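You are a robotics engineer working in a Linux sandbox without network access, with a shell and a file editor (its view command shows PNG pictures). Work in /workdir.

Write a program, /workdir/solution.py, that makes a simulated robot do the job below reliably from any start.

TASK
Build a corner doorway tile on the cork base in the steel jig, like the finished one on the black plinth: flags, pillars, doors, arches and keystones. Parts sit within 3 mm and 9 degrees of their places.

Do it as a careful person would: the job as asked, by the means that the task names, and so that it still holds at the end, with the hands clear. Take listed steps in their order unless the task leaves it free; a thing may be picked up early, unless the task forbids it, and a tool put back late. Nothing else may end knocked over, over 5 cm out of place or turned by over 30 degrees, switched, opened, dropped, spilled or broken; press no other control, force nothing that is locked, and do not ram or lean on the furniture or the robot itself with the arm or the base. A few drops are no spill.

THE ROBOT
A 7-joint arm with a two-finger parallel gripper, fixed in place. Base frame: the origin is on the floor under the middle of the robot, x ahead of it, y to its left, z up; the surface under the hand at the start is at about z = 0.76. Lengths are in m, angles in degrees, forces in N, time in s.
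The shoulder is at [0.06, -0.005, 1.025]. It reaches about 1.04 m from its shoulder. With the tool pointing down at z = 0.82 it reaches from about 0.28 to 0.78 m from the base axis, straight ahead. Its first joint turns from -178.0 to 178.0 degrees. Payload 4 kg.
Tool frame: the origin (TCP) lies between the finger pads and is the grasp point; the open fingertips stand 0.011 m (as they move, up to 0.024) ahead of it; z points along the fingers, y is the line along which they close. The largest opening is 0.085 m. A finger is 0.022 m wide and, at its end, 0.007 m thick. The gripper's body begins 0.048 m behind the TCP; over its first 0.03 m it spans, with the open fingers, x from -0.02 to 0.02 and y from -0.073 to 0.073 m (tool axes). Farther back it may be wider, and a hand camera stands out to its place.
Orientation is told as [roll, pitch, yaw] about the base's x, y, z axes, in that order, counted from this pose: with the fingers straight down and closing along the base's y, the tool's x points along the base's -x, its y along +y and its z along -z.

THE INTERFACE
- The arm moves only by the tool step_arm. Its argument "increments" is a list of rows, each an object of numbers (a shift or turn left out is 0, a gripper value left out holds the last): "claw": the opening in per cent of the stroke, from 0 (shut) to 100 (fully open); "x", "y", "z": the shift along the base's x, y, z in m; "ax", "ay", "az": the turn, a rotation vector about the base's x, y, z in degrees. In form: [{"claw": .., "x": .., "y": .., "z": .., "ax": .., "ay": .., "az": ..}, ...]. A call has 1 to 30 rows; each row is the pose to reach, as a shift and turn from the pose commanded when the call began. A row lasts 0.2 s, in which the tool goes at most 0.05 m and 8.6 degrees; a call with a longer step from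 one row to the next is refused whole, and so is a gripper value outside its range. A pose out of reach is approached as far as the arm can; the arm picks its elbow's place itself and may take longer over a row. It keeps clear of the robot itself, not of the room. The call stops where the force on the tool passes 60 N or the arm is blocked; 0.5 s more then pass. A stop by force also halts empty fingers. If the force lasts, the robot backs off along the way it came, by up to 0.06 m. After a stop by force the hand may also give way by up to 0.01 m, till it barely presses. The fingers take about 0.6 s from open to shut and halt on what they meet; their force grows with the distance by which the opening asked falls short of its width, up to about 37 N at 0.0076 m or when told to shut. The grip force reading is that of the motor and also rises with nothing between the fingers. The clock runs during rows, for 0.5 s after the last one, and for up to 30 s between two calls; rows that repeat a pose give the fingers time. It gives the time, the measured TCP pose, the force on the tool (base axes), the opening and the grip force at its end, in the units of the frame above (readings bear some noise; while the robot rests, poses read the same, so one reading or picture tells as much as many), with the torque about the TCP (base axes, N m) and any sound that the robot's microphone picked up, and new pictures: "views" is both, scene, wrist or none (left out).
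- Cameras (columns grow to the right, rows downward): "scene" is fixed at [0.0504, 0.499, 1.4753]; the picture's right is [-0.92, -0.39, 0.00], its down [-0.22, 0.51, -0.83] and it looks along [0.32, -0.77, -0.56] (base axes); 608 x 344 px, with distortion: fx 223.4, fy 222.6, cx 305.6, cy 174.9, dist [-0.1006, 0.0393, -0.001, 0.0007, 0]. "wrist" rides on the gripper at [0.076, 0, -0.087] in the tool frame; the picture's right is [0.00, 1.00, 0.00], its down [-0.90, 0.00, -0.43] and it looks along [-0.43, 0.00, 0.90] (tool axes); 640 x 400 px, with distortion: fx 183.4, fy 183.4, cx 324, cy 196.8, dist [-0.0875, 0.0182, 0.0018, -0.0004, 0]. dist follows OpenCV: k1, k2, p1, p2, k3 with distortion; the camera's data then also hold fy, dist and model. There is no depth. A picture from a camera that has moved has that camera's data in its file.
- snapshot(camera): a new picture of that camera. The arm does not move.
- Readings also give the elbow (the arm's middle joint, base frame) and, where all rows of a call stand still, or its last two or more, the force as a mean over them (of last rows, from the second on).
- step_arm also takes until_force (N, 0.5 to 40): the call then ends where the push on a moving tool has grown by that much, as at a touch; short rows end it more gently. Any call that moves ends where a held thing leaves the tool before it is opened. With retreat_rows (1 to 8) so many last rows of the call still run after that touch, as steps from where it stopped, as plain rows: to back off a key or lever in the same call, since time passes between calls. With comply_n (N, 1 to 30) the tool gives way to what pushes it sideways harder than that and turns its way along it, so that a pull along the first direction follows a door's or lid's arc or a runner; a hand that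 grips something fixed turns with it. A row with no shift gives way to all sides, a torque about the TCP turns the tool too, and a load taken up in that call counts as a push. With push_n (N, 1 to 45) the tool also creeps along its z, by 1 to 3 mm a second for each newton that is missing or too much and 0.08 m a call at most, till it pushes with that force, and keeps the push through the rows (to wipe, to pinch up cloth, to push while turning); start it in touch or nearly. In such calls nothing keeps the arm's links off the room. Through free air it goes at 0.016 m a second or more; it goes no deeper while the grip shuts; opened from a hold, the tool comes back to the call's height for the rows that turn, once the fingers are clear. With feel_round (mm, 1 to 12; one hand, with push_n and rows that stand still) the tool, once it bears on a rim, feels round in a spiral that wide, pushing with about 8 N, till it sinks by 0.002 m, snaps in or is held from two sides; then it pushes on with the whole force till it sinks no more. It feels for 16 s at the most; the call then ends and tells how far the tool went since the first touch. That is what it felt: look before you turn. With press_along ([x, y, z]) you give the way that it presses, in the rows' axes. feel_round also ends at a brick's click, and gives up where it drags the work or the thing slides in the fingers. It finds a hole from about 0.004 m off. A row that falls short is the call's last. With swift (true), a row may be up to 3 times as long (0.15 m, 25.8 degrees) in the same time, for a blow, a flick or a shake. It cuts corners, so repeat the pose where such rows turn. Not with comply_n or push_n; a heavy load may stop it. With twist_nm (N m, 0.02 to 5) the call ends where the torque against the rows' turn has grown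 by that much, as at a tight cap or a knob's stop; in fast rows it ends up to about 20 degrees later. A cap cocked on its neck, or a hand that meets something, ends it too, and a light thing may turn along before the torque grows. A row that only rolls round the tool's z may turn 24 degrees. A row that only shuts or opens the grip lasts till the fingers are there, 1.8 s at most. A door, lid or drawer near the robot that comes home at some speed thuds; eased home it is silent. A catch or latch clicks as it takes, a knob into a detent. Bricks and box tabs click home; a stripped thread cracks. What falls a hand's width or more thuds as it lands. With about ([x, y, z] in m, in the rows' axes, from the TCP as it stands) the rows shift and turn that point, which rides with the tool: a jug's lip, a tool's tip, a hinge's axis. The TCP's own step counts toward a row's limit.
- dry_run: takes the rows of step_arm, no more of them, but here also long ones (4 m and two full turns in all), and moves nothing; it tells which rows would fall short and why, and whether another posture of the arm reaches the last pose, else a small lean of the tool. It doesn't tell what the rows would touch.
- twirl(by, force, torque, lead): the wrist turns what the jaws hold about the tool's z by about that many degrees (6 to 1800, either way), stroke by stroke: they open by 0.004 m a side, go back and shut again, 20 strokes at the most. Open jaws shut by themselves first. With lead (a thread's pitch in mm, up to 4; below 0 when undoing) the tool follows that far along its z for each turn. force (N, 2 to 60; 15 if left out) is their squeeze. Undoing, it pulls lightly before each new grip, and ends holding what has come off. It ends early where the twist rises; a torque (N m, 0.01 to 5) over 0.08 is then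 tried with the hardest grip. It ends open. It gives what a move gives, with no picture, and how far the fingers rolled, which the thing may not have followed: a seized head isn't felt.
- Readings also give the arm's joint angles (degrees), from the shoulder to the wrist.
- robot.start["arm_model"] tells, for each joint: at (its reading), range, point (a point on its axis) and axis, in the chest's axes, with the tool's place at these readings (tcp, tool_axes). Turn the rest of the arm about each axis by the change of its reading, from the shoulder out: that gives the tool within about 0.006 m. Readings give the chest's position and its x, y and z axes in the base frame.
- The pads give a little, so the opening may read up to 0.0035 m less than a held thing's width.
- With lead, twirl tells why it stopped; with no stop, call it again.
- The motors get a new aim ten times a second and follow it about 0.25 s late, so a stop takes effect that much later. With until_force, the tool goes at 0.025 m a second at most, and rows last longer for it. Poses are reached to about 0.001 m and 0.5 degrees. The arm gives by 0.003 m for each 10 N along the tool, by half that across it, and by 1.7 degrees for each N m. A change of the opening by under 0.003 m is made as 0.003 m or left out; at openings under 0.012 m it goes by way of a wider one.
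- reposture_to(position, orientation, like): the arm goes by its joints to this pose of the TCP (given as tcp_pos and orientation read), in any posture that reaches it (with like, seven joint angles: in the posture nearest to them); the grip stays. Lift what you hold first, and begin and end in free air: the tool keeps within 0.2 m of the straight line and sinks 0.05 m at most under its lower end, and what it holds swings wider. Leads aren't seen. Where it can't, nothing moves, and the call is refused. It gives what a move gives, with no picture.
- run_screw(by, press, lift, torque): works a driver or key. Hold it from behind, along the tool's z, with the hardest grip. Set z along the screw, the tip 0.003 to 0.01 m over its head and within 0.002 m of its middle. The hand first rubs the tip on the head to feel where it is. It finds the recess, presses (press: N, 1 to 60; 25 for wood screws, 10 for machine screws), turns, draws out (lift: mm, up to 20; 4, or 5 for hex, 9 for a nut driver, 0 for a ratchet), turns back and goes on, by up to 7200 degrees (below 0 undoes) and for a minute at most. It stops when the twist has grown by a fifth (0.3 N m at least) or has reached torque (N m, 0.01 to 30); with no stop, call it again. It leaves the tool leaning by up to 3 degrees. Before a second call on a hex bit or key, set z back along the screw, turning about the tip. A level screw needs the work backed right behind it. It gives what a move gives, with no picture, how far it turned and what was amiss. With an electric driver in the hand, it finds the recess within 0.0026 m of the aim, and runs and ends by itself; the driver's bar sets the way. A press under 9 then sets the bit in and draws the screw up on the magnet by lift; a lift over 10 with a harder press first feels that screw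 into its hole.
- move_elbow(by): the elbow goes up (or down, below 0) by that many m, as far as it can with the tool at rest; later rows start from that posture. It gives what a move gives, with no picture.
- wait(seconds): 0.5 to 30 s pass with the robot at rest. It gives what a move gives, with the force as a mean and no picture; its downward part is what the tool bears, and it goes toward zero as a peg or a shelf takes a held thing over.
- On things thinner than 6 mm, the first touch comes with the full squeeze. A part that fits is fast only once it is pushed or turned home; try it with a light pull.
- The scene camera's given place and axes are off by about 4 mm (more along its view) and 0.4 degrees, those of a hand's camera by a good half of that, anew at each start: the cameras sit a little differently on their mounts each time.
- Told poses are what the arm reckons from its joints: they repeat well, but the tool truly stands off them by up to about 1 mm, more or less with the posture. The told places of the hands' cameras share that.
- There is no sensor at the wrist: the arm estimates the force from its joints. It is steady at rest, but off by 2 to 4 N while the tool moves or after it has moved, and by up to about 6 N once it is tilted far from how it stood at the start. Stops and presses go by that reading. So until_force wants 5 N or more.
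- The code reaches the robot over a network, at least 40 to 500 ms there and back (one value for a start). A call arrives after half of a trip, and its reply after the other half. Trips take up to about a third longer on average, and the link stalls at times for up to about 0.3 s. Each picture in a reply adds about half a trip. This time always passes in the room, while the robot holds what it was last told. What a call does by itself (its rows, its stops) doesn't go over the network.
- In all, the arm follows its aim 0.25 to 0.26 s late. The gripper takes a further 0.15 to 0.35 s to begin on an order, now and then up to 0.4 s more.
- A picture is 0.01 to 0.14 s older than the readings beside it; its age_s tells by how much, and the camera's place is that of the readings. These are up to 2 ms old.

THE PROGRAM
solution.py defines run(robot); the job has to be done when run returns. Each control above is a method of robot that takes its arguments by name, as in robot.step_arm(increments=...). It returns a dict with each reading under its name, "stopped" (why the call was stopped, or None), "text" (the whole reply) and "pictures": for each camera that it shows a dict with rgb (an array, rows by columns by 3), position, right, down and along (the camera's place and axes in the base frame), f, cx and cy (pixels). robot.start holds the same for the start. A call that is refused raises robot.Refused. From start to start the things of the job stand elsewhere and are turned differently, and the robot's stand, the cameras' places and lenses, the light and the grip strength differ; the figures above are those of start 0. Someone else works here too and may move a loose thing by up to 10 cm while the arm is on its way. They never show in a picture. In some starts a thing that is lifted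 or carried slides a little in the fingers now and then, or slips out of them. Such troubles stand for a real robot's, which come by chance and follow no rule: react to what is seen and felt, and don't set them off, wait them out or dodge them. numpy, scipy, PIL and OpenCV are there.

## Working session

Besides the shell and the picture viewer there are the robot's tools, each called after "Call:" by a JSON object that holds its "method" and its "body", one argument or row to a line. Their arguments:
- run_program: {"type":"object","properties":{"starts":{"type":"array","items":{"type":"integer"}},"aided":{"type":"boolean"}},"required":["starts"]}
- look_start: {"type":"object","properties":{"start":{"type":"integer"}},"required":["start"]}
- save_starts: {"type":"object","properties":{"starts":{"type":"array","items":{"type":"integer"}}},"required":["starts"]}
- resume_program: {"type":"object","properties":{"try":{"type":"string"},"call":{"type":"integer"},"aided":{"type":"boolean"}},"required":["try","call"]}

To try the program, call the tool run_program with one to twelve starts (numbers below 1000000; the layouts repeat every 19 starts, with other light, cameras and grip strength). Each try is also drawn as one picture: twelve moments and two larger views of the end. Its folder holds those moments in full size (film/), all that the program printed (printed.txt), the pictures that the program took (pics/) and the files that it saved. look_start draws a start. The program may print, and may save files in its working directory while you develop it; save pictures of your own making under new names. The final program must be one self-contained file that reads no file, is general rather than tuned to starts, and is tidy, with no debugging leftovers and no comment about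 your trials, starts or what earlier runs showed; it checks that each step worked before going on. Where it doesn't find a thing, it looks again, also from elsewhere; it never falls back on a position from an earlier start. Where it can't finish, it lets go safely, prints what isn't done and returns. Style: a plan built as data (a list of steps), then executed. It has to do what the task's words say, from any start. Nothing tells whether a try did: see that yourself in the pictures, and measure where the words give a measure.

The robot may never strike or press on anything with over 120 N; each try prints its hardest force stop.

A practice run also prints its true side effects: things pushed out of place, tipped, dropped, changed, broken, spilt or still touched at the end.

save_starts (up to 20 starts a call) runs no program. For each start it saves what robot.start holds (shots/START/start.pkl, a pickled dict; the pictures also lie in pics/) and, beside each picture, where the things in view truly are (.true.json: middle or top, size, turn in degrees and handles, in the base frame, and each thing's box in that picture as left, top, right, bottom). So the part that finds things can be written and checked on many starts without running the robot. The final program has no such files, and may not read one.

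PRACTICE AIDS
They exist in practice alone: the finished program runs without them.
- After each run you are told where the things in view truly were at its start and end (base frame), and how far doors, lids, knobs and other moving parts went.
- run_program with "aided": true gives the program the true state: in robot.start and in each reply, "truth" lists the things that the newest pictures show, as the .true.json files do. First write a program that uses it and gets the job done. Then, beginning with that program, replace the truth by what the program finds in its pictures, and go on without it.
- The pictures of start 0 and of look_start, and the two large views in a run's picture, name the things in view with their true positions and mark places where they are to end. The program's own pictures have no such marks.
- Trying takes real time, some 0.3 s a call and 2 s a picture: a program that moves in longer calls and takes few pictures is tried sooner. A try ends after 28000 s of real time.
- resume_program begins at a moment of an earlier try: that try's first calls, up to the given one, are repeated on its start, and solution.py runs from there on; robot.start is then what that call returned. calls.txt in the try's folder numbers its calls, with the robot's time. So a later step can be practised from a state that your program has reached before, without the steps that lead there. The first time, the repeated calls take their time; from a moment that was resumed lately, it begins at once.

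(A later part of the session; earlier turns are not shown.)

```bash
cd /workdir; cat src/c_vision.py src/d_search.py
```

```text
# ---------------------------------------------------------------- pictures and model fitting

def blur(image, sigma):
    return cv2.GaussianBlur(image, (0, 0), sigma, borderType=cv2.BORDER_REPLICATE)


def grow(mask, by):
    return cv2.dilate(mask.astype(np.uint8), cv2.getStructuringElement(cv2.MORPH_ELLIPSE, (2 * by + 1,) * 2)) > 0


def features(colour):
    """Log brightness and warmth per brightness, each scaled to its usual scatter."""
    bright = colour[..., 0] + 0.25
    warm = colour[..., 1] / bright
    return np.dstack([np.log(bright) / 0.09, warm / (1 + 2.5 * np.abs(warm)) / 0.025])


class Camera:
    """The hand camera: its told mount, the error of that mount, and its blur in pixels."""

    def __init__(self, mount):
        self.mount, self.error, self.blur = mount, np.zeros(6), 0.8


def told_pose(data):
    axes = np.column_stack([data['right'], data['down'], data['along']])
    return Pose(1000 * np.array(data['position']), Rotation.from_matrix(axes).as_matrix())


class Picture:
    def __init__(self, data, camera, opening):
        self.data, self.camera, self.told = data, camera, told_pose(data)
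        self.tool = self.told @ camera.mount.inverse()
        rgb = data['rgb'].astype(np.float32)
        self.free = np.ones(rgb.shape[:2], np.uint8)
        for spans in hand_boxes(opening)[:7]:
            outline = cv2.convexHull(np.int32(self.project(self.tool.apply(box_points(spans, 12)))))
            cv2.fillConvexPoly(self.free, outline, 0)
        self.free = cv2.erode(self.free, np.ones((3, 3), np.uint8), borderValue=0)
        glare = (rgb.min(2) > 225) & (rgb.max(2) > 252)
        rgb /= self.mat_colour(rgb)
        bright = rgb.mean(2)
        self.colour = np.dstack([bright, np.where(glare, bright * STEEL[1] / STEEL[0], rgb[..., 0] - rgb[..., 2])])
        self.tint = rgb[..., 1] - self.colour[..., 0]

    def mat_colour(self, rgb):
        pixels = blur(rgb, 1.5)[::3, ::3][self.free[::3, ::3] > 0] + 0.5
        coolness = pixels[:, 2] / pixels[:, 0]
        mat = np.median(pixels[coolness >= np.percentile(coolness, 75)], axis=0)
        for _ in range(3):
            ratio = pixels / mat
            bright = ratio.mean(1, keepdims=True)
            like = (np.abs(bright[:, 0] - 1) < 0.35) & (np.abs(ratio / bright - 1).max(1) < 0.05)
            if like.any():
                mat = np.median(pixels[like], axis=0)
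        return mat

    @property
    def pose(self):
        return self.told @ Pose(self.camera.error[:3], Rotation.from_rotvec(self.camera.error[3:]).as_matrix())

    def project(self, points):
        """Pixel places of points; those far outside the view go to (-9, -9)."""
        q = self.pose.inverse().apply(points)
        z = np.maximum(q[..., 2], 1e-3)
        x, y = q[..., 0] / z, q[..., 1] / z
        k1, k2, p1, p2, k3 = self.data['dist']
        r = x * x + y * y
        g = 1 + r * (k1 + r * (k2 + r * k3))
        u = self.data['cx'] + self.data['f'] * (x * g + 2 * p1 * x * y + p2 * (r + 2 * x * x))
        v = self.data['cy'] + self.data['fy'] * (y * g + p1 * (r + 2 * y * y) + 2 * p2 * x * y)
        return np.clip(np.stack([u, v], -1), -3000, 3000).astype(np.float32)

    def sample(self, image, pixels, how=cv2.INTER_LINEAR):
        return cv2.remap(image, pixels, None, how)

    def shows(self, points):
        """The share of these points that lies in the picture and clear of the hand."""
        return self.sample(self.free, self.project(points[None]), cv2.INTER_NEAREST).mean()


Layer = namedtuple('Layer', 'near colour side')


class Crop:
    """A picture resampled as if its camera looked straight at a point, with the known things drawn to match."""

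    def __init__(self, picture, centre, radius, step, others=()):
        eye = picture.pose
        along = unit(centre - eye.p)
        right = unit(np.cross(eye.R[:, 1], along))
        self.frame = Pose(eye.p, np.column_stack([right, np.cross(along, right), along]))
        depth = length(centre - eye.p)
        self.step, self.focal = step, depth / step
        self.half = int(radius / math.sqrt(max(0.3, 1 - (radius / depth) ** 2)) / step) + 1
        self.slopes = np.arange(-self.half, self.half + 1, dtype=np.float32) / np.float32(self.focal)
        self.rays = np.stack(np.broadcast_arrays(self.slopes, self.slopes[:, None], np.float32(1)), -1)
        pixels = picture.project(self.frame.apply(self.rays * depth))
        zoom = math.sqrt(abs(np.linalg.det(pixels[self.half:, self.half:][[0, 1], [1, 0]] - pixels[self.half, self.half])))
        smoothing = max(0.01, 0.45 * math.sqrt(max(0, zoom ** 2 - 1)))
        self.blur = math.hypot(picture.camera.blur, smoothing) / zoom
        self.seen = np.maximum(picture.sample(blur(picture.colour, smoothing) if smoothing > 0.3 else picture.colour, pixels), np.float32([0, -9]))
        self.valid = picture.sample(picture.free, pixels, cv2.INTER_NEAREST) > 0
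        size = self.valid.shape
        layer = Layer(np.zeros(size, np.float32), np.full(size + (2,), MAT, np.float32), np.zeros(size, int))
        self.behind = self.draw(layer, others)

    def project(self, points):
        q = self.frame.inverse().apply(points)
        return q[..., :2] / np.maximum(q[..., 2:], 1.0) * self.focal + self.half

    def draw(self, base, bodies):
        """Cast the crop's rays at bodies, over what is drawn already; near is the inverse depth."""
        near, colour, side = base.near.copy(), base.colour.copy(), base.side.copy()
        for body in bodies:
            shape, pose = body.shape, self.frame.inverse() @ body.pose
            middle = pose.apply(shape.centre)
            if length(middle[:2]) - 1.5 * shape.radius > 1.42 * self.slopes[-1] * middle[2]:
                continue
            normals = shape.planes[:, :3] @ pose.R.T
            offsets = normals @ pose.p - shape.planes[:, 3]
            planes = np.float32(normals / np.where(offsets == 0, 1e-6, offsets)[:, None])
            face = np.full(near.shape, -1)
            for corners, own in shape.pieces:
                q = pose.apply(corners)
                outline = q[:, :2] / np.maximum(q[:, 2:], 1.0) * self.focal + self.half
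                (x0, y0), (x1, y1) = np.maximum(outline.min(0), 0).astype(int), np.maximum(outline.max(0) + 1, 0).astype(int)
                front, (a, b, c) = offsets[own] < 0, planes[own].T[..., None, None]
                hits = a * self.slopes[x0:x1] + (b * self.slopes[y0:y1, None] + c)
                if hits.size and front.any():
                    entries = hits[front]
                    entry = entries.min(0)
                    met = entry > np.maximum(hits[~front].max(0), near[y0:y1, x0:x1])
                    near[y0:y1, x0:x1][met] = entry[met]
                    face[y0:y1, x0:x1][met] = own.start + np.flatnonzero(front)[entries[:, met].argmin(0)]
            met = face >= 0
            faces = face[met]
            points = pose.inverse().apply(self.rays[met] / near[met][:, None])
            height = np.maximum(points @ body.pose.R[2] + body.pose.p[2] - TABLE, 0)
            aside = 1 - (shape.planes[:, :3] @ body.pose.R[2])[faces]
            shade = np.maximum(0.25, 1 - aside * (0.34 + 0.25 * np.exp(-height / 7)))
            colour[met] = shape.colour_at(points, faces) * shade[:, None]
            side[met] = side.max() + 1 + shape.side_of[faces]
        return Layer(near, colour, side)

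    def expected(self, layer, softness=0.0):
        """The layer as this camera would show it, each side lit as brightly as it is seen."""
        sides, weight, prior = layer.side.ravel(), self.valid.ravel(), 12 / self.step ** 2
        gains = ((np.bincount(sides, weight * self.seen[..., 0].ravel()) + prior)
                 / (np.bincount(sides, weight * blur(layer.colour[..., 0], self.blur).ravel()) + prior))
        lit = layer.colour * np.float32(np.clip(gains, 0.5, 1.6))[layer.side][..., None]
        return features(blur(lit, math.hypot(self.blur, softness / self.step)))

    def misfit(self, expected, softness=0.0):
        """Seen minus expected, with most of the broad shading taken out."""
        seen = blur(self.seen, softness / self.step) if softness else self.seen
        rest = (features(seen) - expected) * self.valid[..., None]
        return (rest - np.float32([0.85, 0.4]) * blur(rest, 3.5 / self.step)) * self.valid[..., None]

    def pull(self, bodies, about, softness):
        """Normal equations for the twist about a point that makes bodies fit this crop better."""
        layer = self.draw(self.behind, bodies)
        own = layer.near > self.behind.near
        zone = grow(own, math.ceil((1.0 + 1.5 * softness) / self.step)) & self.valid
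        zone &= cv2.dilate(layer.near * own, np.ones((2 * math.ceil((1.0 + 1.5 * softness) / self.step) + 1,) * 2)) > 0.97 * layer.near
        if not zone.any():
            return np.zeros((6, 6)), np.zeros(6)
        expected = self.expected(layer, softness)
        rest = self.misfit(expected, softness)[zone]
        size = 2 * math.ceil((1.0 + 1.5 * softness) / self.step) + 1
        near = np.where(own, layer.near, cv2.dilate(layer.near * own, np.ones((size, size))))[zone]
        gx, gy = (cv2.Sobel(expected, -1, *order, ksize=1, scale=0.5)[zone] for order in ((1, 0), (0, 1)))
        rays = self.rays[zone]
        shift = np.stack([-gx, -gy, gx * rays[:, :1] + gy * rays[:, 1:2]], -1) * (self.focal * near)[:, None, None] @ self.frame.R.T
        arms = self.frame.apply(rays / near[:, None]) - about
        slope = np.concatenate([shift, np.cross(arms[:, None], shift)], -1).reshape(-1, 6)
        weighted = slope.T * (self.step ** 2 / (1 + (rest.ravel() / 2) ** 2))
        return weighted @ slope, weighted @ rest.ravel()

    def costs(self, bodies):
        """The misfit round the bodies without them and with them."""
        layer = self.draw(self.behind, bodies)
        zone = grow(layer.near > self.behind.near, math.ceil(3 / self.step)) & self.valid
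        return np.array([np.log1p((self.misfit(self.expected(drawn))[zone] / 2) ** 2).sum()
                         for drawn in (self.behind, layer)]) * self.step ** 2


ON_TABLE = np.eye(6)[:, [0, 1, 5]]
LEVEL = np.eye(6)[:, [0, 1, 2, 5]]
ANY_WAY = np.eye(6)


class Fit(namedtuple('Fit', 'bodies gain quality')):
    """gain is the misfit that the bodies take away, quality its share of all the misfit round them."""

    @property
    def body(self):
        return self.bodies[0]


def fit(bodies, crops, freedom, softnesses):
    """Move bodies, as one, to where they best explain the crops."""
    lever = np.array([1, 1, 1] + [bodies[0].shape.radius] * 3)
    for softness in softnesses:
        about = bodies[0].centre
        H, b = map(sum, zip(*(crop.pull(bodies, about, softness) for crop in crops)))
        twist = freedom @ np.linalg.solve(freedom.T @ (H + np.diag(2.0 * lever ** 2)) @ freedom, freedom.T @ b) * 1.3
        twist /= max(1, length(twist * lever) / (1 + 2 * softness))
        bodies = [body.at(body.pose.twisted(twist, about)) for body in bodies]
    without, within = sum(crop.costs(bodies) for crop in crops)
    return Fit(bodies, without - within, (without - within) / (without + 1))


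def calibrate(camera, jig, pictures):
    """Find the error of the camera's mount, its blur and the jig's place together."""
    prior = np.diag([1 / 2.0 ** 2] * 3 + [1 / 0.004 ** 2] * 3 + [0] * 3) * 400
    for step, softness in [(2.0, 4), (2.0, 3), (2.0, 2), (2.0, 2), (1.5, 1), (1.0, 1), (1.0, 0), (0.7, 0), (0.7, 0), (0.7, 0)]:
        H, b = prior.copy(), -prior @ np.r_[camera.error, 0, 0, 0]
        for picture in pictures:
            own_H, own_b = Crop(picture, jig.centre, 95, step).pull([jig], jig.centre, softness)
            eye, arm = picture.pose, jig.centre - picture.pose.p
            effect = np.c_[-np.block([[eye.R, np.cross(eye.R.T, arm).T], [np.zeros((3, 3)), eye.R]]), ON_TABLE]
            H, b = H + effect.T @ own_H @ effect, b + effect.T @ own_b
        change = np.linalg.solve(H, b) * 1.2
        camera.error = camera.error + change[:6]
        jig = jig.at(jig.pose.twisted(ON_TABLE @ change[6:], jig.centre))
        if softness == 0 and step == 1.0:
            misfits = {}
            for camera.blur in np.arange(0.5, 1.9, 0.15):
                misfits[camera.blur] = sum(Crop(picture, jig.centre, 95, 1.0).costs([jig])[1] for picture in pictures[:2])
            camera.blur = min(misfits, key=misfits.get)
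    return jig


# ---------------------------------------------------------------- finding things

def nearest_views(pictures, point, count=4):
    around_point = point + 15 * np.vstack([np.eye(3), -np.eye(3)])
    showing = [picture for picture in pictures if picture.shows(around_point) > 0.8]
    return sorted(showing, key=lambda picture: length(picture.pose.p - point))[:count]


def refine(body, views, others, freedom, softnesses=(2, 1, 1, 0.5, 0, 0), step=0.8):
    if not views:
        return Fit([body], 0.0, 0.0)
    return fit([body], [Crop(view, body.centre, body.shape.radius + 12, step, others) for view in views], freedom, softnesses)


def resting(kind, place, rests, every=15):
    return [lying(kind, rz(yaw) @ aligning(up, UP), place) for up in rests for yaw in range(0, 360, every)]


def tumbled(kind, centre, every=20):
    """A body in attitudes spread evenly over all that there are."""
    count = int(41250 / every ** 2)
    ups = [ry(math.degrees(math.acos(1 - (2 * k + 1) / count))) @ rz(137.5 * k) for k in range(count)]
    return [Body(kind, Pose(centre - rz(yaw) @ R @ SHAPES[kind].centre, rz(yaw) @ R)) for R in ups for yaw in range(0, 360, every)]


def shifts_within(reach, pitch, heights=(0,)):
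    steps = np.arange(-reach, reach + 0.1, pitch)
    return np.array(list(itertools.product(steps, steps, heights)))


def match(guesses, shifts, pictures, others, step):
    """Slide a drawing of each guess over the pictures; give the guesses at their best shifts, best first."""
    centre = np.mean([guess.centre for guess in guesses], axis=0)
    size = max(guess.shape.radius + length(guess.centre - centre) for guess in guesses) + 3 * step
    reach = np.linalg.norm(shifts, axis=1).max()
    costs = np.zeros((2, len(guesses), len(shifts)), np.float32)
    for picture in pictures:
        crop, stencil = Crop(picture, centre, size + reach, step, others), Crop(picture, centre, size, step)
        plain = features(blur(crop.behind.colour, crop.blur + 0.5))
        seen = features(blur(crop.seen, 0.5))
        seen, plain = np.where(crop.valid[..., None], seen, plain) * TRUST, plain * TRUST
        energy, unexplained = (seen ** 2).sum(2), ((seen - plain) ** 2).sum(2)
        places = (crop.project(centre + shifts) - stencil.half).T[::-1]
        for k, guess in enumerate(guesses):
            layer = stencil.draw(stencil.behind, [guess])
            own, ring = layer.near > 0, grow(layer.near > 0, 2)
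            drawn = features(blur(layer.colour, crop.blur + 0.5)) * TRUST * own[..., None]
            inside, outside = np.float32(own), np.float32(ring & ~own)
            rim, body = (cv2.matchTemplate(unexplained, mask, cv2.TM_CCORR) for mask in (outside, inside))
            left = cv2.matchTemplate(energy, inside, cv2.TM_CCORR) - 2 * cv2.matchTemplate(seen, drawn, cv2.TM_CCORR) + (drawn ** 2).sum()
            for row, cost in enumerate((left + rim, body + rim)):
                costs[row, k] += ndimage.map_coordinates(cost, places, order=1, mode='nearest')
    shares = (costs[0] + 1) / (costs[1] + 1)
    return [(guesses[k].at(guesses[k].pose.shifted(shifts[shares[k].argmin()])), shares[k].min()) for k in np.argsort(shares.min(1))]


TRUST = np.float32([0.6, 1.0])


def identify(guesses, shifts, views, others, freedom, keep=6):
    """The best fit that comes of the few most promising of many guesses."""
    chosen = []
    for guess, share in match(guesses, shifts, views[:3], others, 1.6):
        if share > 0.75 or len(chosen) == keep:
            break
        if all(guess.kind != other.kind or length(turn_between(guess.pose.R, other.pose.R)) > 35 for other in chosen):
            chosen.append(guess)
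    rough = sorted((refine(guess, views[:3], others, freedom, (3, 2, 1, 1), 1.3) for guess in chosen), key=merit, reverse=True)
    fine = [refine(found.body, views, others, freedom, (1, 0.5, 0, 0)) for found in rough[:1 + keep // 3]]
    return max(fine, key=merit, default=Fit(guesses[:1], 0.0, 0.0))


def merit(found):
    return found.quality * abs(found.gain) ** 0.25


Blob = namedtuple('Blob', 'centre size places')


class Chart:
    """The table from above: where it ends, and how high the things on it stand that have no model."""
    CELL, SIZE, LEVELS = 2.0, 600, np.arange(3.0, 160, 6)

    def __init__(self, centre, pictures):
        self.origin = centre[:2] - self.CELL * self.SIZE / 2
        votes = np.zeros((2, self.SIZE, self.SIZE))
        for picture in pictures:
            crop, bare, _ = self.read(picture, [])
            votes += [self.warp(crop, bare, 0), self.warp(crop, crop.valid, 0)]
        labels, _ = ndimage.label(~grow(votes[0] < np.maximum(2, 0.8 * votes[1]), 3))
        sizes = np.bincount(labels.ravel())[1:]
        mat = self.places(*np.nonzero(np.isin(labels, 1 + np.flatnonzero(sizes > 0.1 * sizes.max()))))
        self.table = grow(self.cover(mat), 3)
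        self.unseen = ~grow(self.cover(np.vstack([mat, SHOULDER])), 3)
        self.clear, self.odd = np.zeros((2, len(self.LEVELS), self.SIZE, self.SIZE), np.uint8)
        self.clutter = np.zeros((self.SIZE, self.SIZE), np.float32)

    def cells(self, points):
        """Row and column indices under points."""
        cells = np.clip(np.rint((points[..., :2] - self.origin) / self.CELL).astype(int), 0, self.SIZE - 1)
        return cells[..., 1], cells[..., 0]

    def places(self, rows, columns):
        return np.stack([self.origin[0] + self.CELL * columns, self.origin[1] + self.CELL * rows, TABLE + 0.0 * rows], -1)

    def cover(self, points):
        outline = cv2.convexHull(np.int32(np.rint((points[:, :2] - self.origin) / self.CELL)))
        return cv2.fillConvexPoly(np.zeros((self.SIZE, self.SIZE), np.uint8), outline, 1) > 0

    def warp(self, crop, image, height, flags=cv2.WARP_INVERSE_MAP):
        """What a crop that looks straight down shows behind each cell at a height."""
        a, b, c = crop.project(self.places(np.array([0, 0, 1]), np.array([0, 1, 0])) + height * UP)
        size = (self.SIZE, self.SIZE) if flags else crop.valid.shape
        return cv2.warpAffine(image.astype(np.uint8), np.column_stack([b - a, c - a, a]), size, flags=flags) > 0

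    @staticmethod
    def read(picture, known):
        """A view straight down, where it shows bare mat, and where something that isn't known."""
        height = picture.pose.p[2] - TABLE
        crop = Crop(picture, at_height(picture.pose.p, TABLE), 0.84 * height, height / 170, known)
        bright, warm = np.moveaxis(blur(crop.seen, 0.8), -1, 0)
        bare = (np.abs(warm) < 0.03 + 0.045 * bright) & (bright < 1.6) & (bright > 0.35)
        unknown = crop.valid & ~grow(crop.behind.near > 0, 3)
        return crop, bare & unknown, ~bare & unknown

    def carve(self, pictures, known, afresh=False):
        """Whatever no picture looks through to the bare mat may be solid."""
        if afresh:
            self.clear[:] = self.odd[:] = 0
        for picture in pictures:
            crop, bare, strange = self.read(picture, known)
            on_table = self.warp(crop, ~grow(~self.table, 2), 0, flags=0)
            bare = ~grow(~bare, 1) & on_table
            for k, height in enumerate(self.LEVELS):
                self.clear[k] += self.warp(crop, bare, height) & (self.clear[k] < 99)
                self.odd[k] += self.warp(crop, strange & on_table, height) & afresh
        solid = np.logical_and.accumulate(self.clear == 0) & ndimage.binary_opening((self.clear[0] == 0) & (self.odd[0] >= 2), iterations=2)
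        self.clutter = np.float32(solid.sum(0) * 6 + 3 * solid[0])

    def blobs(self):
        solid = ((self.odd[1:4] >= 2) & (self.odd[1:4] >= 4 * np.int16(self.clear[1:4]))).any(0) & self.table
        labels, _ = ndimage.label(ndimage.binary_opening(solid, iterations=2))
        for k, box in enumerate(ndimage.find_objects(labels), 1):
            rows, columns = np.nonzero(labels[box] == k)
            places = self.places(rows + box[0].start, columns + box[1].start)
            centre, size, _ = cv2.minAreaRect(np.float32(places[:, :2]))
            yield Blob(at_height(centre, TABLE), np.sort(size), places)

    def heights(self, bodies, leeway):
        """How high each cell is built up, with these bodies and the clutter taken as lower by some leeway."""
        heights = np.where(self.unseen, np.float32(self.LEVELS[-1]), np.maximum(self.clutter - leeway, 0)) + TABLE
        for body in bodies:
            for corners, _ in body.shape.pieces:
                corners = body.pose.apply(corners)
                np.maximum(heights, corners[:, 2].max(), out=heights, where=self.cover(corners))
        return heights


def plan_size(kind, up):
    return np.sort(np.ptp(SHAPES[kind].corners @ aligning(up, UP)[:2].T, axis=0))


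def tiles(places, pitch):
    """The middles of the squares that these places fill."""
    _, tile, counts = np.unique(np.floor((places - places.min(0)) / pitch), axis=0, return_inverse=True, return_counts=True)
    return [places[tile == k].mean(0) for k in np.flatnonzero(counts > 12)]
```

```bash
cd /workdir; cat src/e_arm.py src/f_grasps.py src/g_bench.py
```

```text
# ---------------------------------------------------------------- the arm

DOWN = np.diag([-1.0, 1.0, -1.0])
UPPER_ARM, FOREARM, WRIST = 420.8, 314.3, 309.5


class Surprise(Exception):
    """Things are not as they were believed to be."""


class Stuck(Exception):
    """There is no way to go on."""


def facing(yaw):
    """Fingers down, the camera's side towards a heading."""
    return rz(yaw + 180) @ DOWN


def posture(pose):
    """The joint angles for a tool pose with the elbow straight up."""
    w = pose.p - WRIST * pose.R[:, 2] - SHOULDER
    q4 = math.acos(np.clip((w @ w - UPPER_ARM ** 2 - FOREARM ** 2) / (2 * UPPER_ARM * FOREARM), -1, 1))
    q2 = math.atan2(math.hypot(w[0], w[1]), w[2]) - math.atan2(FOREARM * math.sin(q4), UPPER_ARM + FOREARM * math.cos(q4))
    q1, q2, q4 = heading(w), math.degrees(q2), math.degrees(q4)
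    m = ry(-q2 - q4) @ rz(-q1) @ pose.R @ rz(180)
    return np.array([q1, q2, 0, q4, -heading(m[:, 2]), math.degrees(math.acos(np.clip(m[2, 2], -1, 1))), -heading([-m[2, 0], m[2, 1]])])


def attitude(q):
    return rz(q[0]) @ ry(q[1] + q[3]) @ rz(-q[4]) @ ry(q[5]) @ rz(180 - q[6])


def strain(*poses):
    """How awkward poses are for the arm; infinite if one is out of reach."""
    total = 0.0
    for q in map(posture, poses):
        if not (14 < q[3] < 138 and abs(q[4]) < 95 and 22 < q[5] < 112 and abs(q[6]) < 160):
            return math.inf
        total += (max(0, 45 - q[3]) / 30) ** 2 + (max(0, 45 - q[5]) / 20) ** 2 + (q[4] / 100) ** 4 + (q[6] / 160) ** 4
    return total / len(poses)


def within_reach(pose):
    """The pose, brought nearer or farther if it has to be."""
    outward = unit((pose.p - SHOULDER) * FLAT)
    for shift in sorted(range(-400, 300, 10), key=abs):
        if strain(pose.shifted(shift * outward)) < math.inf:
            return pose.shifted(shift * outward)
    raise Surprise('a pose is out of reach')


def between(start, goal, pace):
    """Poses along the straight line to goal, turning as the joints would."""
    q0, q1 = posture(start), posture(goal)
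    for count in itertools.count(max(1, math.ceil(length(goal.p - start.p) / pace))):
        poses = [Pose(start.p + (goal.p - start.p) * s, attitude(q0 + (q1 - q0) * s)) for s in np.linspace(0, 1, count + 1)]
        if all(length(turn_between(a.R, b.R)) <= 8 for a, b in zip(poses, poses[1:])):
            return poses[1:]


class Arm:
    def __init__(self, robot):
        self.robot = robot
        self.note(robot.start)
        self.camera = Camera(self.pose.inverse() @ told_pose(robot.start['pictures']['wrist']))

    def note(self, reply):
        R = Rotation.from_euler('xyz', reply['orientation'], degrees=True).as_matrix() @ DOWN
        self.pose = Pose(1000 * np.array(reply['tcp_pos']), R)
        self.opening, self.joints = 1000 * reply['grip_width'], reply['joint angles']
        return reply['stopped']

    def move(self, *stops, pace=40, opening=None, guard=None):
        """Go through poses. With a guard, stop where the push has grown by that force, and tell if it did."""
        way = [self.pose]
        for stop in stops:
            way += between(way[-1], stop, pace)
        for first in range(1, len(way), 30):
            leg = way[first:first + 30]
            changes = [np.r_[(pose.p - self.pose.p) / 1000, turn_between(self.pose.R, pose.R)] for pose in leg]
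            rows = [dict(zip(('x', 'y', 'z', 'ax', 'ay', 'az'), change.tolist())) for change in changes]
            if opening is not None:
                rows[0]['claw'] = min(100.0, opening / 0.85)
            stopped = self.note(self.robot.step_arm(increments=rows, **({'until_force': guard} if guard else {})))
            if stopped and guard and 'force' in stopped:
                return True
            if stopped or length(leg[-1].p - self.pose.p) > 8 or length(turn_between(self.pose.R, leg[-1].R)) > 3:
                raise Surprise(stopped or 'the arm fell short')
        return False

    def settle(self, pose):
        for _ in range(4):
            self.move(pose, pace=20)
            if length((pose.p - self.pose.p)[:2]) < 0.4:
                break

    def rise(self, by):
        self.move(self.pose.shifted(by * UP), pace=20)

    def feel_in(self, width):
        self.note(self.robot.step_arm(increments=[{}, {}], push_n=8, feel_round=width, press_along=[0, 0, -1]))

    def grip(self, opening):
        self.note(self.robot.step_arm(increments=[{'claw': min(100.0, opening / 0.85)}]))

    def reposture(self, pose):
        angles = Rotation.from_matrix(pose.R @ DOWN).as_euler('xyz', degrees=True)
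        self.note(self.robot.reposture_to(position=(pose.p / 1000).tolist(), orientation=angles.tolist(), like=posture(pose).tolist()))

    def look(self):
        return Picture(self.robot.snapshot(camera='wrist')['pictures']['wrist'], self.camera, self.opening)

    def over(self, point, yaw, height):
        """The pose that holds the camera over a point with the TCP at a height."""
        return within_reach(Pose(at_height(point - facing(yaw) @ self.camera.mount.p, height), facing(yaw)))


# ---------------------------------------------------------------- grasps and ways

class Grasp(namedtuple('Grasp', 'tool width slack')):
    """The tool's pose in a part's frame, the part's width there, and the room left beside each pad."""

    @property
    def opening(self):
        return min(84.0, self.width + 2 * self.slack)


@functools.lru_cache(maxsize=None)
def hand_points(opening):
    return np.vstack([box_points(spans, 3 if spans[2][1] > -15 else 8) for spans in hand_boxes(opening)])


def way_in(tool):
    """The steepest way down on which the open jaws pass either side of a part."""
    return unit(tool.R[2, 1] * tool.R[:, 1] - UP)


class Terrain:
    """The heights that the hand has to stay above."""

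    def __init__(self, chart, bodies, margin, leeway=0):
        self.chart = chart
        self.heights = ndimage.maximum_filter(chart.heights(bodies, leeway), 1 + 2 * round(margin / chart.CELL))

    def gap(self, points):
        return (points[:, 2] - self.heights[self.chart.cells(points)]).min()

    def admits(self, tool, grasp):
        points = np.vstack([tool.apply(hand_points(round(opening))) for opening in (grasp.width, grasp.opening)])
        return all(self.gap(points - back * way_in(tool)) > 0.5 for back in (0, 10, 20, 35))

    def route(self, start, goal, radius):
        """A track that keeps over bare table and away from its edge."""
        chart, every = self.chart, 4
        heights = self.heights - TABLE
        lift = np.maximum(*(ndimage.maximum_filter(heights, round(2 * reach / chart.CELL))[::every, ::every] - free
                            for reach, free in ((radius, 0), (60, 50))))
        places = chart.places(*np.indices(heights.shape)[:, ::every, ::every])
        edge = chart.CELL * ndimage.distance_transform_edt(chart.table)[::every, ::every]
        out = np.linalg.norm((places - SHOULDER)[..., :2], axis=-1)
        toll = 1 + 3 * (lift > 0) + lift / 8 + np.maximum(0, 90 - edge) / 10 + np.maximum(0, np.abs(out - 500) - 160) / 8
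        here, there = (tuple(index // every for index in chart.cells(point)) for point in (start, goal))
        steps = list(itertools.product((-1, 0, 1), repeat=2))
        cost = np.full(toll.shape, np.inf)
        cost[there] = 0
        for _ in range(2 * len(toll)):
            padded = np.pad(cost, 1, constant_values=np.inf)
            options = [np.roll(padded, (-a, -b), (0, 1))[1:-1, 1:-1] + toll * math.hypot(a, b) for a, b in steps]
            cost = np.min(options, axis=0)
        track = [start]
        while here != there:
            a, b = min((step for step in steps if any(step)), key=lambda step: options[steps.index(step)][here])
            here = (here[0] + a, here[1] + b)
            track.append(places[here])
        track = ndimage.gaussian_filter1d(np.array(track), 1.5, axis=0, mode='nearest')
        return np.vstack([start, track[2:-2], goal])

    def passage(self, start, goal, track, points, margin):
        """Poses 5 mm apart along a track, each high enough for the points that ride with the tool."""
        q0, q1 = posture(start), posture(goal)
        run = np.r_[0, np.cumsum(np.linalg.norm(np.diff(track[:, :2], axis=0), axis=1) + 1e-6)]
        shares = np.linspace(0, 1, 2 + int(max(run[-1] / 5, np.abs(q1 - q0).max() / 2.2)))
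        xs, ys = (np.interp(shares * run[-1], run, track[:, k]) for k in (0, 1))
        poses = [Pose(np.array([x, y, 0]), attitude(q0 + (q1 - q0) * s)) for x, y, s in zip(xs, ys, shares)]
        needed = np.array([margin - self.gap(pose.apply(points)) for pose in poses])
        apart = np.abs(np.subtract.outer(*[np.arange(len(poses))] * 2))
        heights = np.maximum((needed - 6 * np.maximum(apart - 3, 0)).max(1), start.p[2] + (goal.p[2] - start.p[2]) * shares)
        return [pose.shifted(height * UP) for pose, height in zip(poses, heights)]


def width_along(shape, axis):
    return float(np.ptp(shape.corners @ axis))


def alike(part):
    """The part, and the part turned about if it is then the same."""
    return [part, part.at(part.pose @ Pose(np.zeros(3), rz(180)))][:2 if part.kind in ('door', 'keystone') else 1]


def seating_grasp(part, step, seat, middle, terrain, slack, failed):
    """The best way to take an upright part so that it can go straight to its seat."""
    options = []
    for body, yaw, half_turn in itertools.product(alike(part), step.hand_yaws, (0, 180)):
        R = facing(yaw + half_turn)
        width = width_along(part.shape, R[:, 1])
        grasp = Grasp(Pose(np.array(step.fingertips) + tip_ahead(width) * UP, R), width, slack)
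        take, put = body.pose @ grasp.tool, seat.pose @ grasp.tool
        cost = (strain(take, take.shifted(50 * UP)) + strain(put, Pose(at_height(put.p, TABLE + 165), put.R))
                + abs(posture(take)[6] - posture(put)[6]) / 600 - put.R[:, 0] @ (middle - put.p) / 100)
        if cost < math.inf and is_new(take, failed) and terrain.admits(take, grasp):
            options.append((cost + 5 * (not terrain.admits(put.shifted(30 * UP), grasp)), body, grasp))
    return min(options, key=lambda option: option[0])[1:] if options else None


def is_new(tool, failed):
    return all(length(tool.p - other.p) > 5 or length(turn_between(tool.R, other.R)) > 15 for other in failed)


@functools.lru_cache(maxsize=None)
def grip_patch(kind, index):
    """Points midway between the jaws, one for each square millimetre on which both bear."""
    shape, axis = SHAPES[kind], np.eye(3)[index]
    along = shape.skin @ axis
    near, far = (shape.skin[side] * (1 - axis) for side in (along < along.min() + 0.6, along > along.max() - 0.6))
    return near[cKDTree(far).query(near)[0] < 0.8] + axis * shape.centre


def turning_grasps(part, slack):
    """Ways to take a part as it lies, each with a side to come up, cheapest first."""
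    shape, options = part.shape, []
    for index, closing in enumerate(np.eye(3)):
        below = -part.pose.R[2]
        if abs(below @ closing) > 0.7:
            continue
        width, patch = width_along(shape, closing), grip_patch(part.kind, index)
        down = unit(below - closing * (below @ closing))
        across = np.cross(closing, down)
        for lean, sign in itertools.product(np.radians(range(-50, 51, 10)), (1, -1)):
            z = down * math.cos(lean) + across * math.sin(lean)
            R = np.column_stack([np.cross(sign * closing, z), sign * closing, z])
            floor = ((shape.corners - shape.centre) @ down).max() - 11 * abs(math.sin(lean))
            tips = np.array([shape.centre + aside * across + (floor - above) * down
                             for aside in range(-36, 37, 3) for above in (1.2, 2.5, 4, 6, 8, 11, 15, 20, 26, 33, 41, 50)])
            x, depth = (np.subtract.outer(tips @ axis, patch @ axis) for axis in (R[:, 0], z))
            bears = (np.abs(x) < 11) & (depth > 0.5) & (depth < 30)
            area = bears.sum(1) + 1e-3
            lever = np.linalg.norm(bears @ patch / area[:, None] - shape.balance, axis=1)
            fine = (area > 8) & (tips @ z - (shape.corners @ z).min() < 48)
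            places = tips - tip_ahead(width) * z
            for up in shape.rests:
                slants = np.array([angle_between(z, below), angle_between(z, -up)])
                room = places @ up + (hand_points(round(width)) @ (R.T @ up)).min() - (shape.corners @ up).min()
                cost = 5 * round(angle_between(up, UP) / 90) + 6 / np.sqrt(area) + lever / 40 + ((slants / 75) ** 2).sum() + 0.3 / np.maximum(room, 0.1)
                if slants.max() < 73:
                    options += [(cost[k], places[k], R, width, up) for k in np.flatnonzero(fine & (room > 1.0))]
    for _, place, R, width, up in sorted(options, key=lambda option: option[0]):
        yield Grasp(Pose(place, R), width, slack), up


# ---------------------------------------------------------------- the plan, and what is known of the bench

# place and yaw: the seat, in the jig's frame. hand_yaws and fingertips: the grasp, in the part's frame.
# drop: how far above its seat the part may be let go (the last flag's neighbours stop the fingers).
Step = namedtuple('Step', 'name kind place yaw hand_yaws fingertips drop')
PLAN = [
    Step('inner flag', 'plain flag', (19, -19, 12), 0, (0, 90), (0, 0, 1.8), 1.8),
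    Step('first jamb flag', 'holed flag', (19, 19, 12), -90, (0,), (-8, 0, 1.8), 1.8),
    Step('second jamb flag', 'holed flag', (-19, -19, 12), 90, (90,), (0, 8, 1.8), 1.8),
    Step('corner flag', 'holed flag', (-19, 19, 12), 0, (0,), (-8, 0, 4), 6.5),
    Step('corner pillar', 'pillar', (-28.5, 28.5, 21), 0, (0, 90), (0, 0, 45), 1.8),
    Step('first jamb', 'jamb', (28.5, 28.5, 21), 0, (0,), (0, 0, 22), 1.8),
    Step('second jamb', 'jamb', (-28.5, -28.5, 21), -90, (0,), (0, 0, 22), 1.8),
    Step('first door', 'door', (0, 28.5, 21), 0, (0,), (0, 0, 36), 1.8),
    Step('second door', 'door', (-28.5, 0, 21), -90, (0,), (0, 0, 36), 1.8),
    Step('first arch', 'arch', (8, 28.5, 69), 0, (0,), (8, 0, 8), 1.8),
    Step('second arch', 'arch', (-28.5, -8, 69), -90, (0,), (8, 0, 8), 1.8),
    Step('first keystone', 'keystone', (0, 28.5, 85), 0, (0,), (0, 0, 4), 1.8),
    Step('second keystone', 'keystone', (-28.5, 0, 85), -90, (0,), (0, 0, 4), 1.8),
]
FLAGS = ('plain flag', 'holed flag')


def is_sure(found, discount=0.0):
    return found.quality > (0.42 if found.body.kind == 'door' else 0.6) - discount


def is_steady(body):
    return any(angle_between(body.pose.R[2], up) < 0.1 for up in body.shape.rests)


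def find_jig(picture):
    """The jig, up to quarter turns, anywhere in a picture from above."""
    guesses = [lying('jig', rz(yaw), picture.pose.p) for yaw in range(0, 90, 10)]
    guess, _ = match(guesses, shifts_within(480, 4), [picture], [], 4.0)[0]
    return refine(guess, [picture], [], ON_TABLE, (6, 5, 4, 3, 2, 2, 1), 2.0)


class Bench:
    def __init__(self, jig):
        self.jig, self.loose, self.built, self.chart = jig, [], [], None

    def seat(self, step):
        return Body(step.kind, self.jig.pose @ level_pose(*step.place, step.yaw))

    def assembly(self, but=None):
        return [self.jig] + [self.seat(step) for step in self.built if step != but]

    def bodies(self, but=None):
        return self.assembly(but) + [body for body in self.loose if body is not but]

    def replace(self, body, *by):
        self.loose = [other for other in self.loose if other is not body] + list(by)

    def missing(self):
        wanted = Counter(step.kind for step in PLAN if step not in self.built)
        lacking = list(wanted - Counter(body.kind for body in self.loose))
        return lacking + ['holder'] * ('door' in lacking and not self.holders())

    def holders(self):
        return [body for body in self.loose if body.kind == 'holder']

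    def refit_jig(self, views, held=(), freedom=LEVEL):
        crops = [Crop(view, self.jig.centre + 20 * UP, 100, 0.8, self.loose + list(held)) for view in views]
        found = fit(self.assembly(), crops, freedom, (2, 1, 0.5, 0, 0))
        if found.quality < 0.45:
            raise Surprise('the jig is not where it was')
        self.jig = found.body

    def misplacement(self, step, views):
        """The part as it is seen at a seat, and how far it is off in mm and in degrees."""
        seat = self.seat(step)
        found = refine(seat, views, self.bodies(but=step), ANY_WAY, (1.5, 1, 1, 0.5, 0, 0))
        return found, length(found.body.centre - seat.centre), length(turn_between(seat.pose.R, found.body.pose.R))

    def reconsider(self, body, views):
        """Fit a loose body anew, against those poses and parts that look most like it."""
        others = self.bodies(but=body)
        found = refine(body, views, others, ON_TABLE if is_steady(body) else ANY_WAY)
        if views and is_steady(body) and body.kind in FLAGS + ('pillar', 'jamb') and found.quality > 0:
            R, kinds = found.body.pose.R, FLAGS if body.kind in FLAGS else [body.kind]
            turns = [rz(yaw) @ flip for yaw in (0, 90, 180, 270) for flip in (np.eye(3), ry(180))]
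            rivals = [lying(kind, R @ change, found.body.centre) for kind in kinds for change in turns]
            rivals = [rival for rival in rivals if is_steady(rival)]
            found = max(found, identify(rivals, shifts_within(1, 1), views, others, ON_TABLE, 3), key=merit)
        return found

    def is_seen(self, body, picture):
        """False if the picture is clearly better explained without the body."""
        if picture.shows(body.corners) < 0.9:
            return True
        others = [other for other in self.bodies() if length(other.centre - body.centre) > 0.01]
        without, within = Crop(picture, body.centre, body.shape.radius + 8, 1.2, others).costs([body])
        return within < 1.1 * without + 20

    def review(self, pictures):
        """Keep only what new pictures bear out."""
        for body in list(self.loose):
            found = self.reconsider(body, nearest_views(pictures, body.centre))
            self.replace(body, *[found.body] * is_sure(found, 0.1))
        for step in PLAN:
            if step not in self.built and any(other.kind != step.kind and other not in self.built for other in PLAN[:PLAN.index(step)]):
                break
            found, off, askew = self.misplacement(step, nearest_views(pictures, self.seat(step).centre))
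            if step in self.built and (found.quality < 0 or (found.quality > 0.5 and (off > 4 or askew > 12))):
                self.built.remove(step)
            elif step not in self.built and found.quality > 0.45 and off < 2.2 and askew < 6:
                self.built.append(step)

    def likely_searches(self, blobs):
        """Guesses with their shifts for parts that lie on the table or stand in the holder."""
        for rests in (slice(1), slice(1, None)):
            for blob in blobs:
                yield [guess for kind in self.missing() for up in SHAPES[kind].rests[rests]
                       if np.all(np.abs(blob.size - plan_size(kind, up) - 10) < 20)
                       for guess in resting(kind, blob.centre, [up])], shifts_within(14, 2), ON_TABLE
            for holder, side in itertools.product(self.holders(), (-21, 21)):
                door = Body('door', holder.pose @ level_pose(0, side, 5, 0))
                yield [door] * ('door' in self.missing()), np.outer(np.arange(-9, 10), holder.pose.R[:, 0]), ON_TABLE

    def crowded_searches(self, blobs):
        """The same for parts that touch something else."""
        for rests in (slice(1), slice(1, None)):
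            for blob in sorted(blobs, key=lambda blob: blob.size[1] > 110):
                for place in tiles(blob.places, 32) if blob.size[1] < 110 or rests.start else []:
                    yield [guess for kind in self.missing() for up in SHAPES[kind].rests[rests]
                           if np.all(plan_size(kind, up) < blob.size + 10)
                           for guess in resting(kind, place, [up])], shifts_within(22, 2), ON_TABLE

    def hunt(self, searches, pictures):
        """Run searches till nothing is missing; give back the finds that are in doubt, best first."""
        doubts = []
        for guesses, shifts, freedom in searches:
            if not self.missing():
                break
            views = nearest_views(pictures, guesses[0].centre) if guesses else []
            if views and all(length((body.centre - guesses[0].centre)[:2]) > 10 for body in self.loose):
                found = identify(guesses, shifts, views, self.bodies(), freedom)
                if is_sure(found):
                    self.loose.append(found.body)
                elif is_sure(found, 0.3):
                    doubts.append(found)
        return [found.body for found in sorted(doubts, key=lambda found: -found.quality)]
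```

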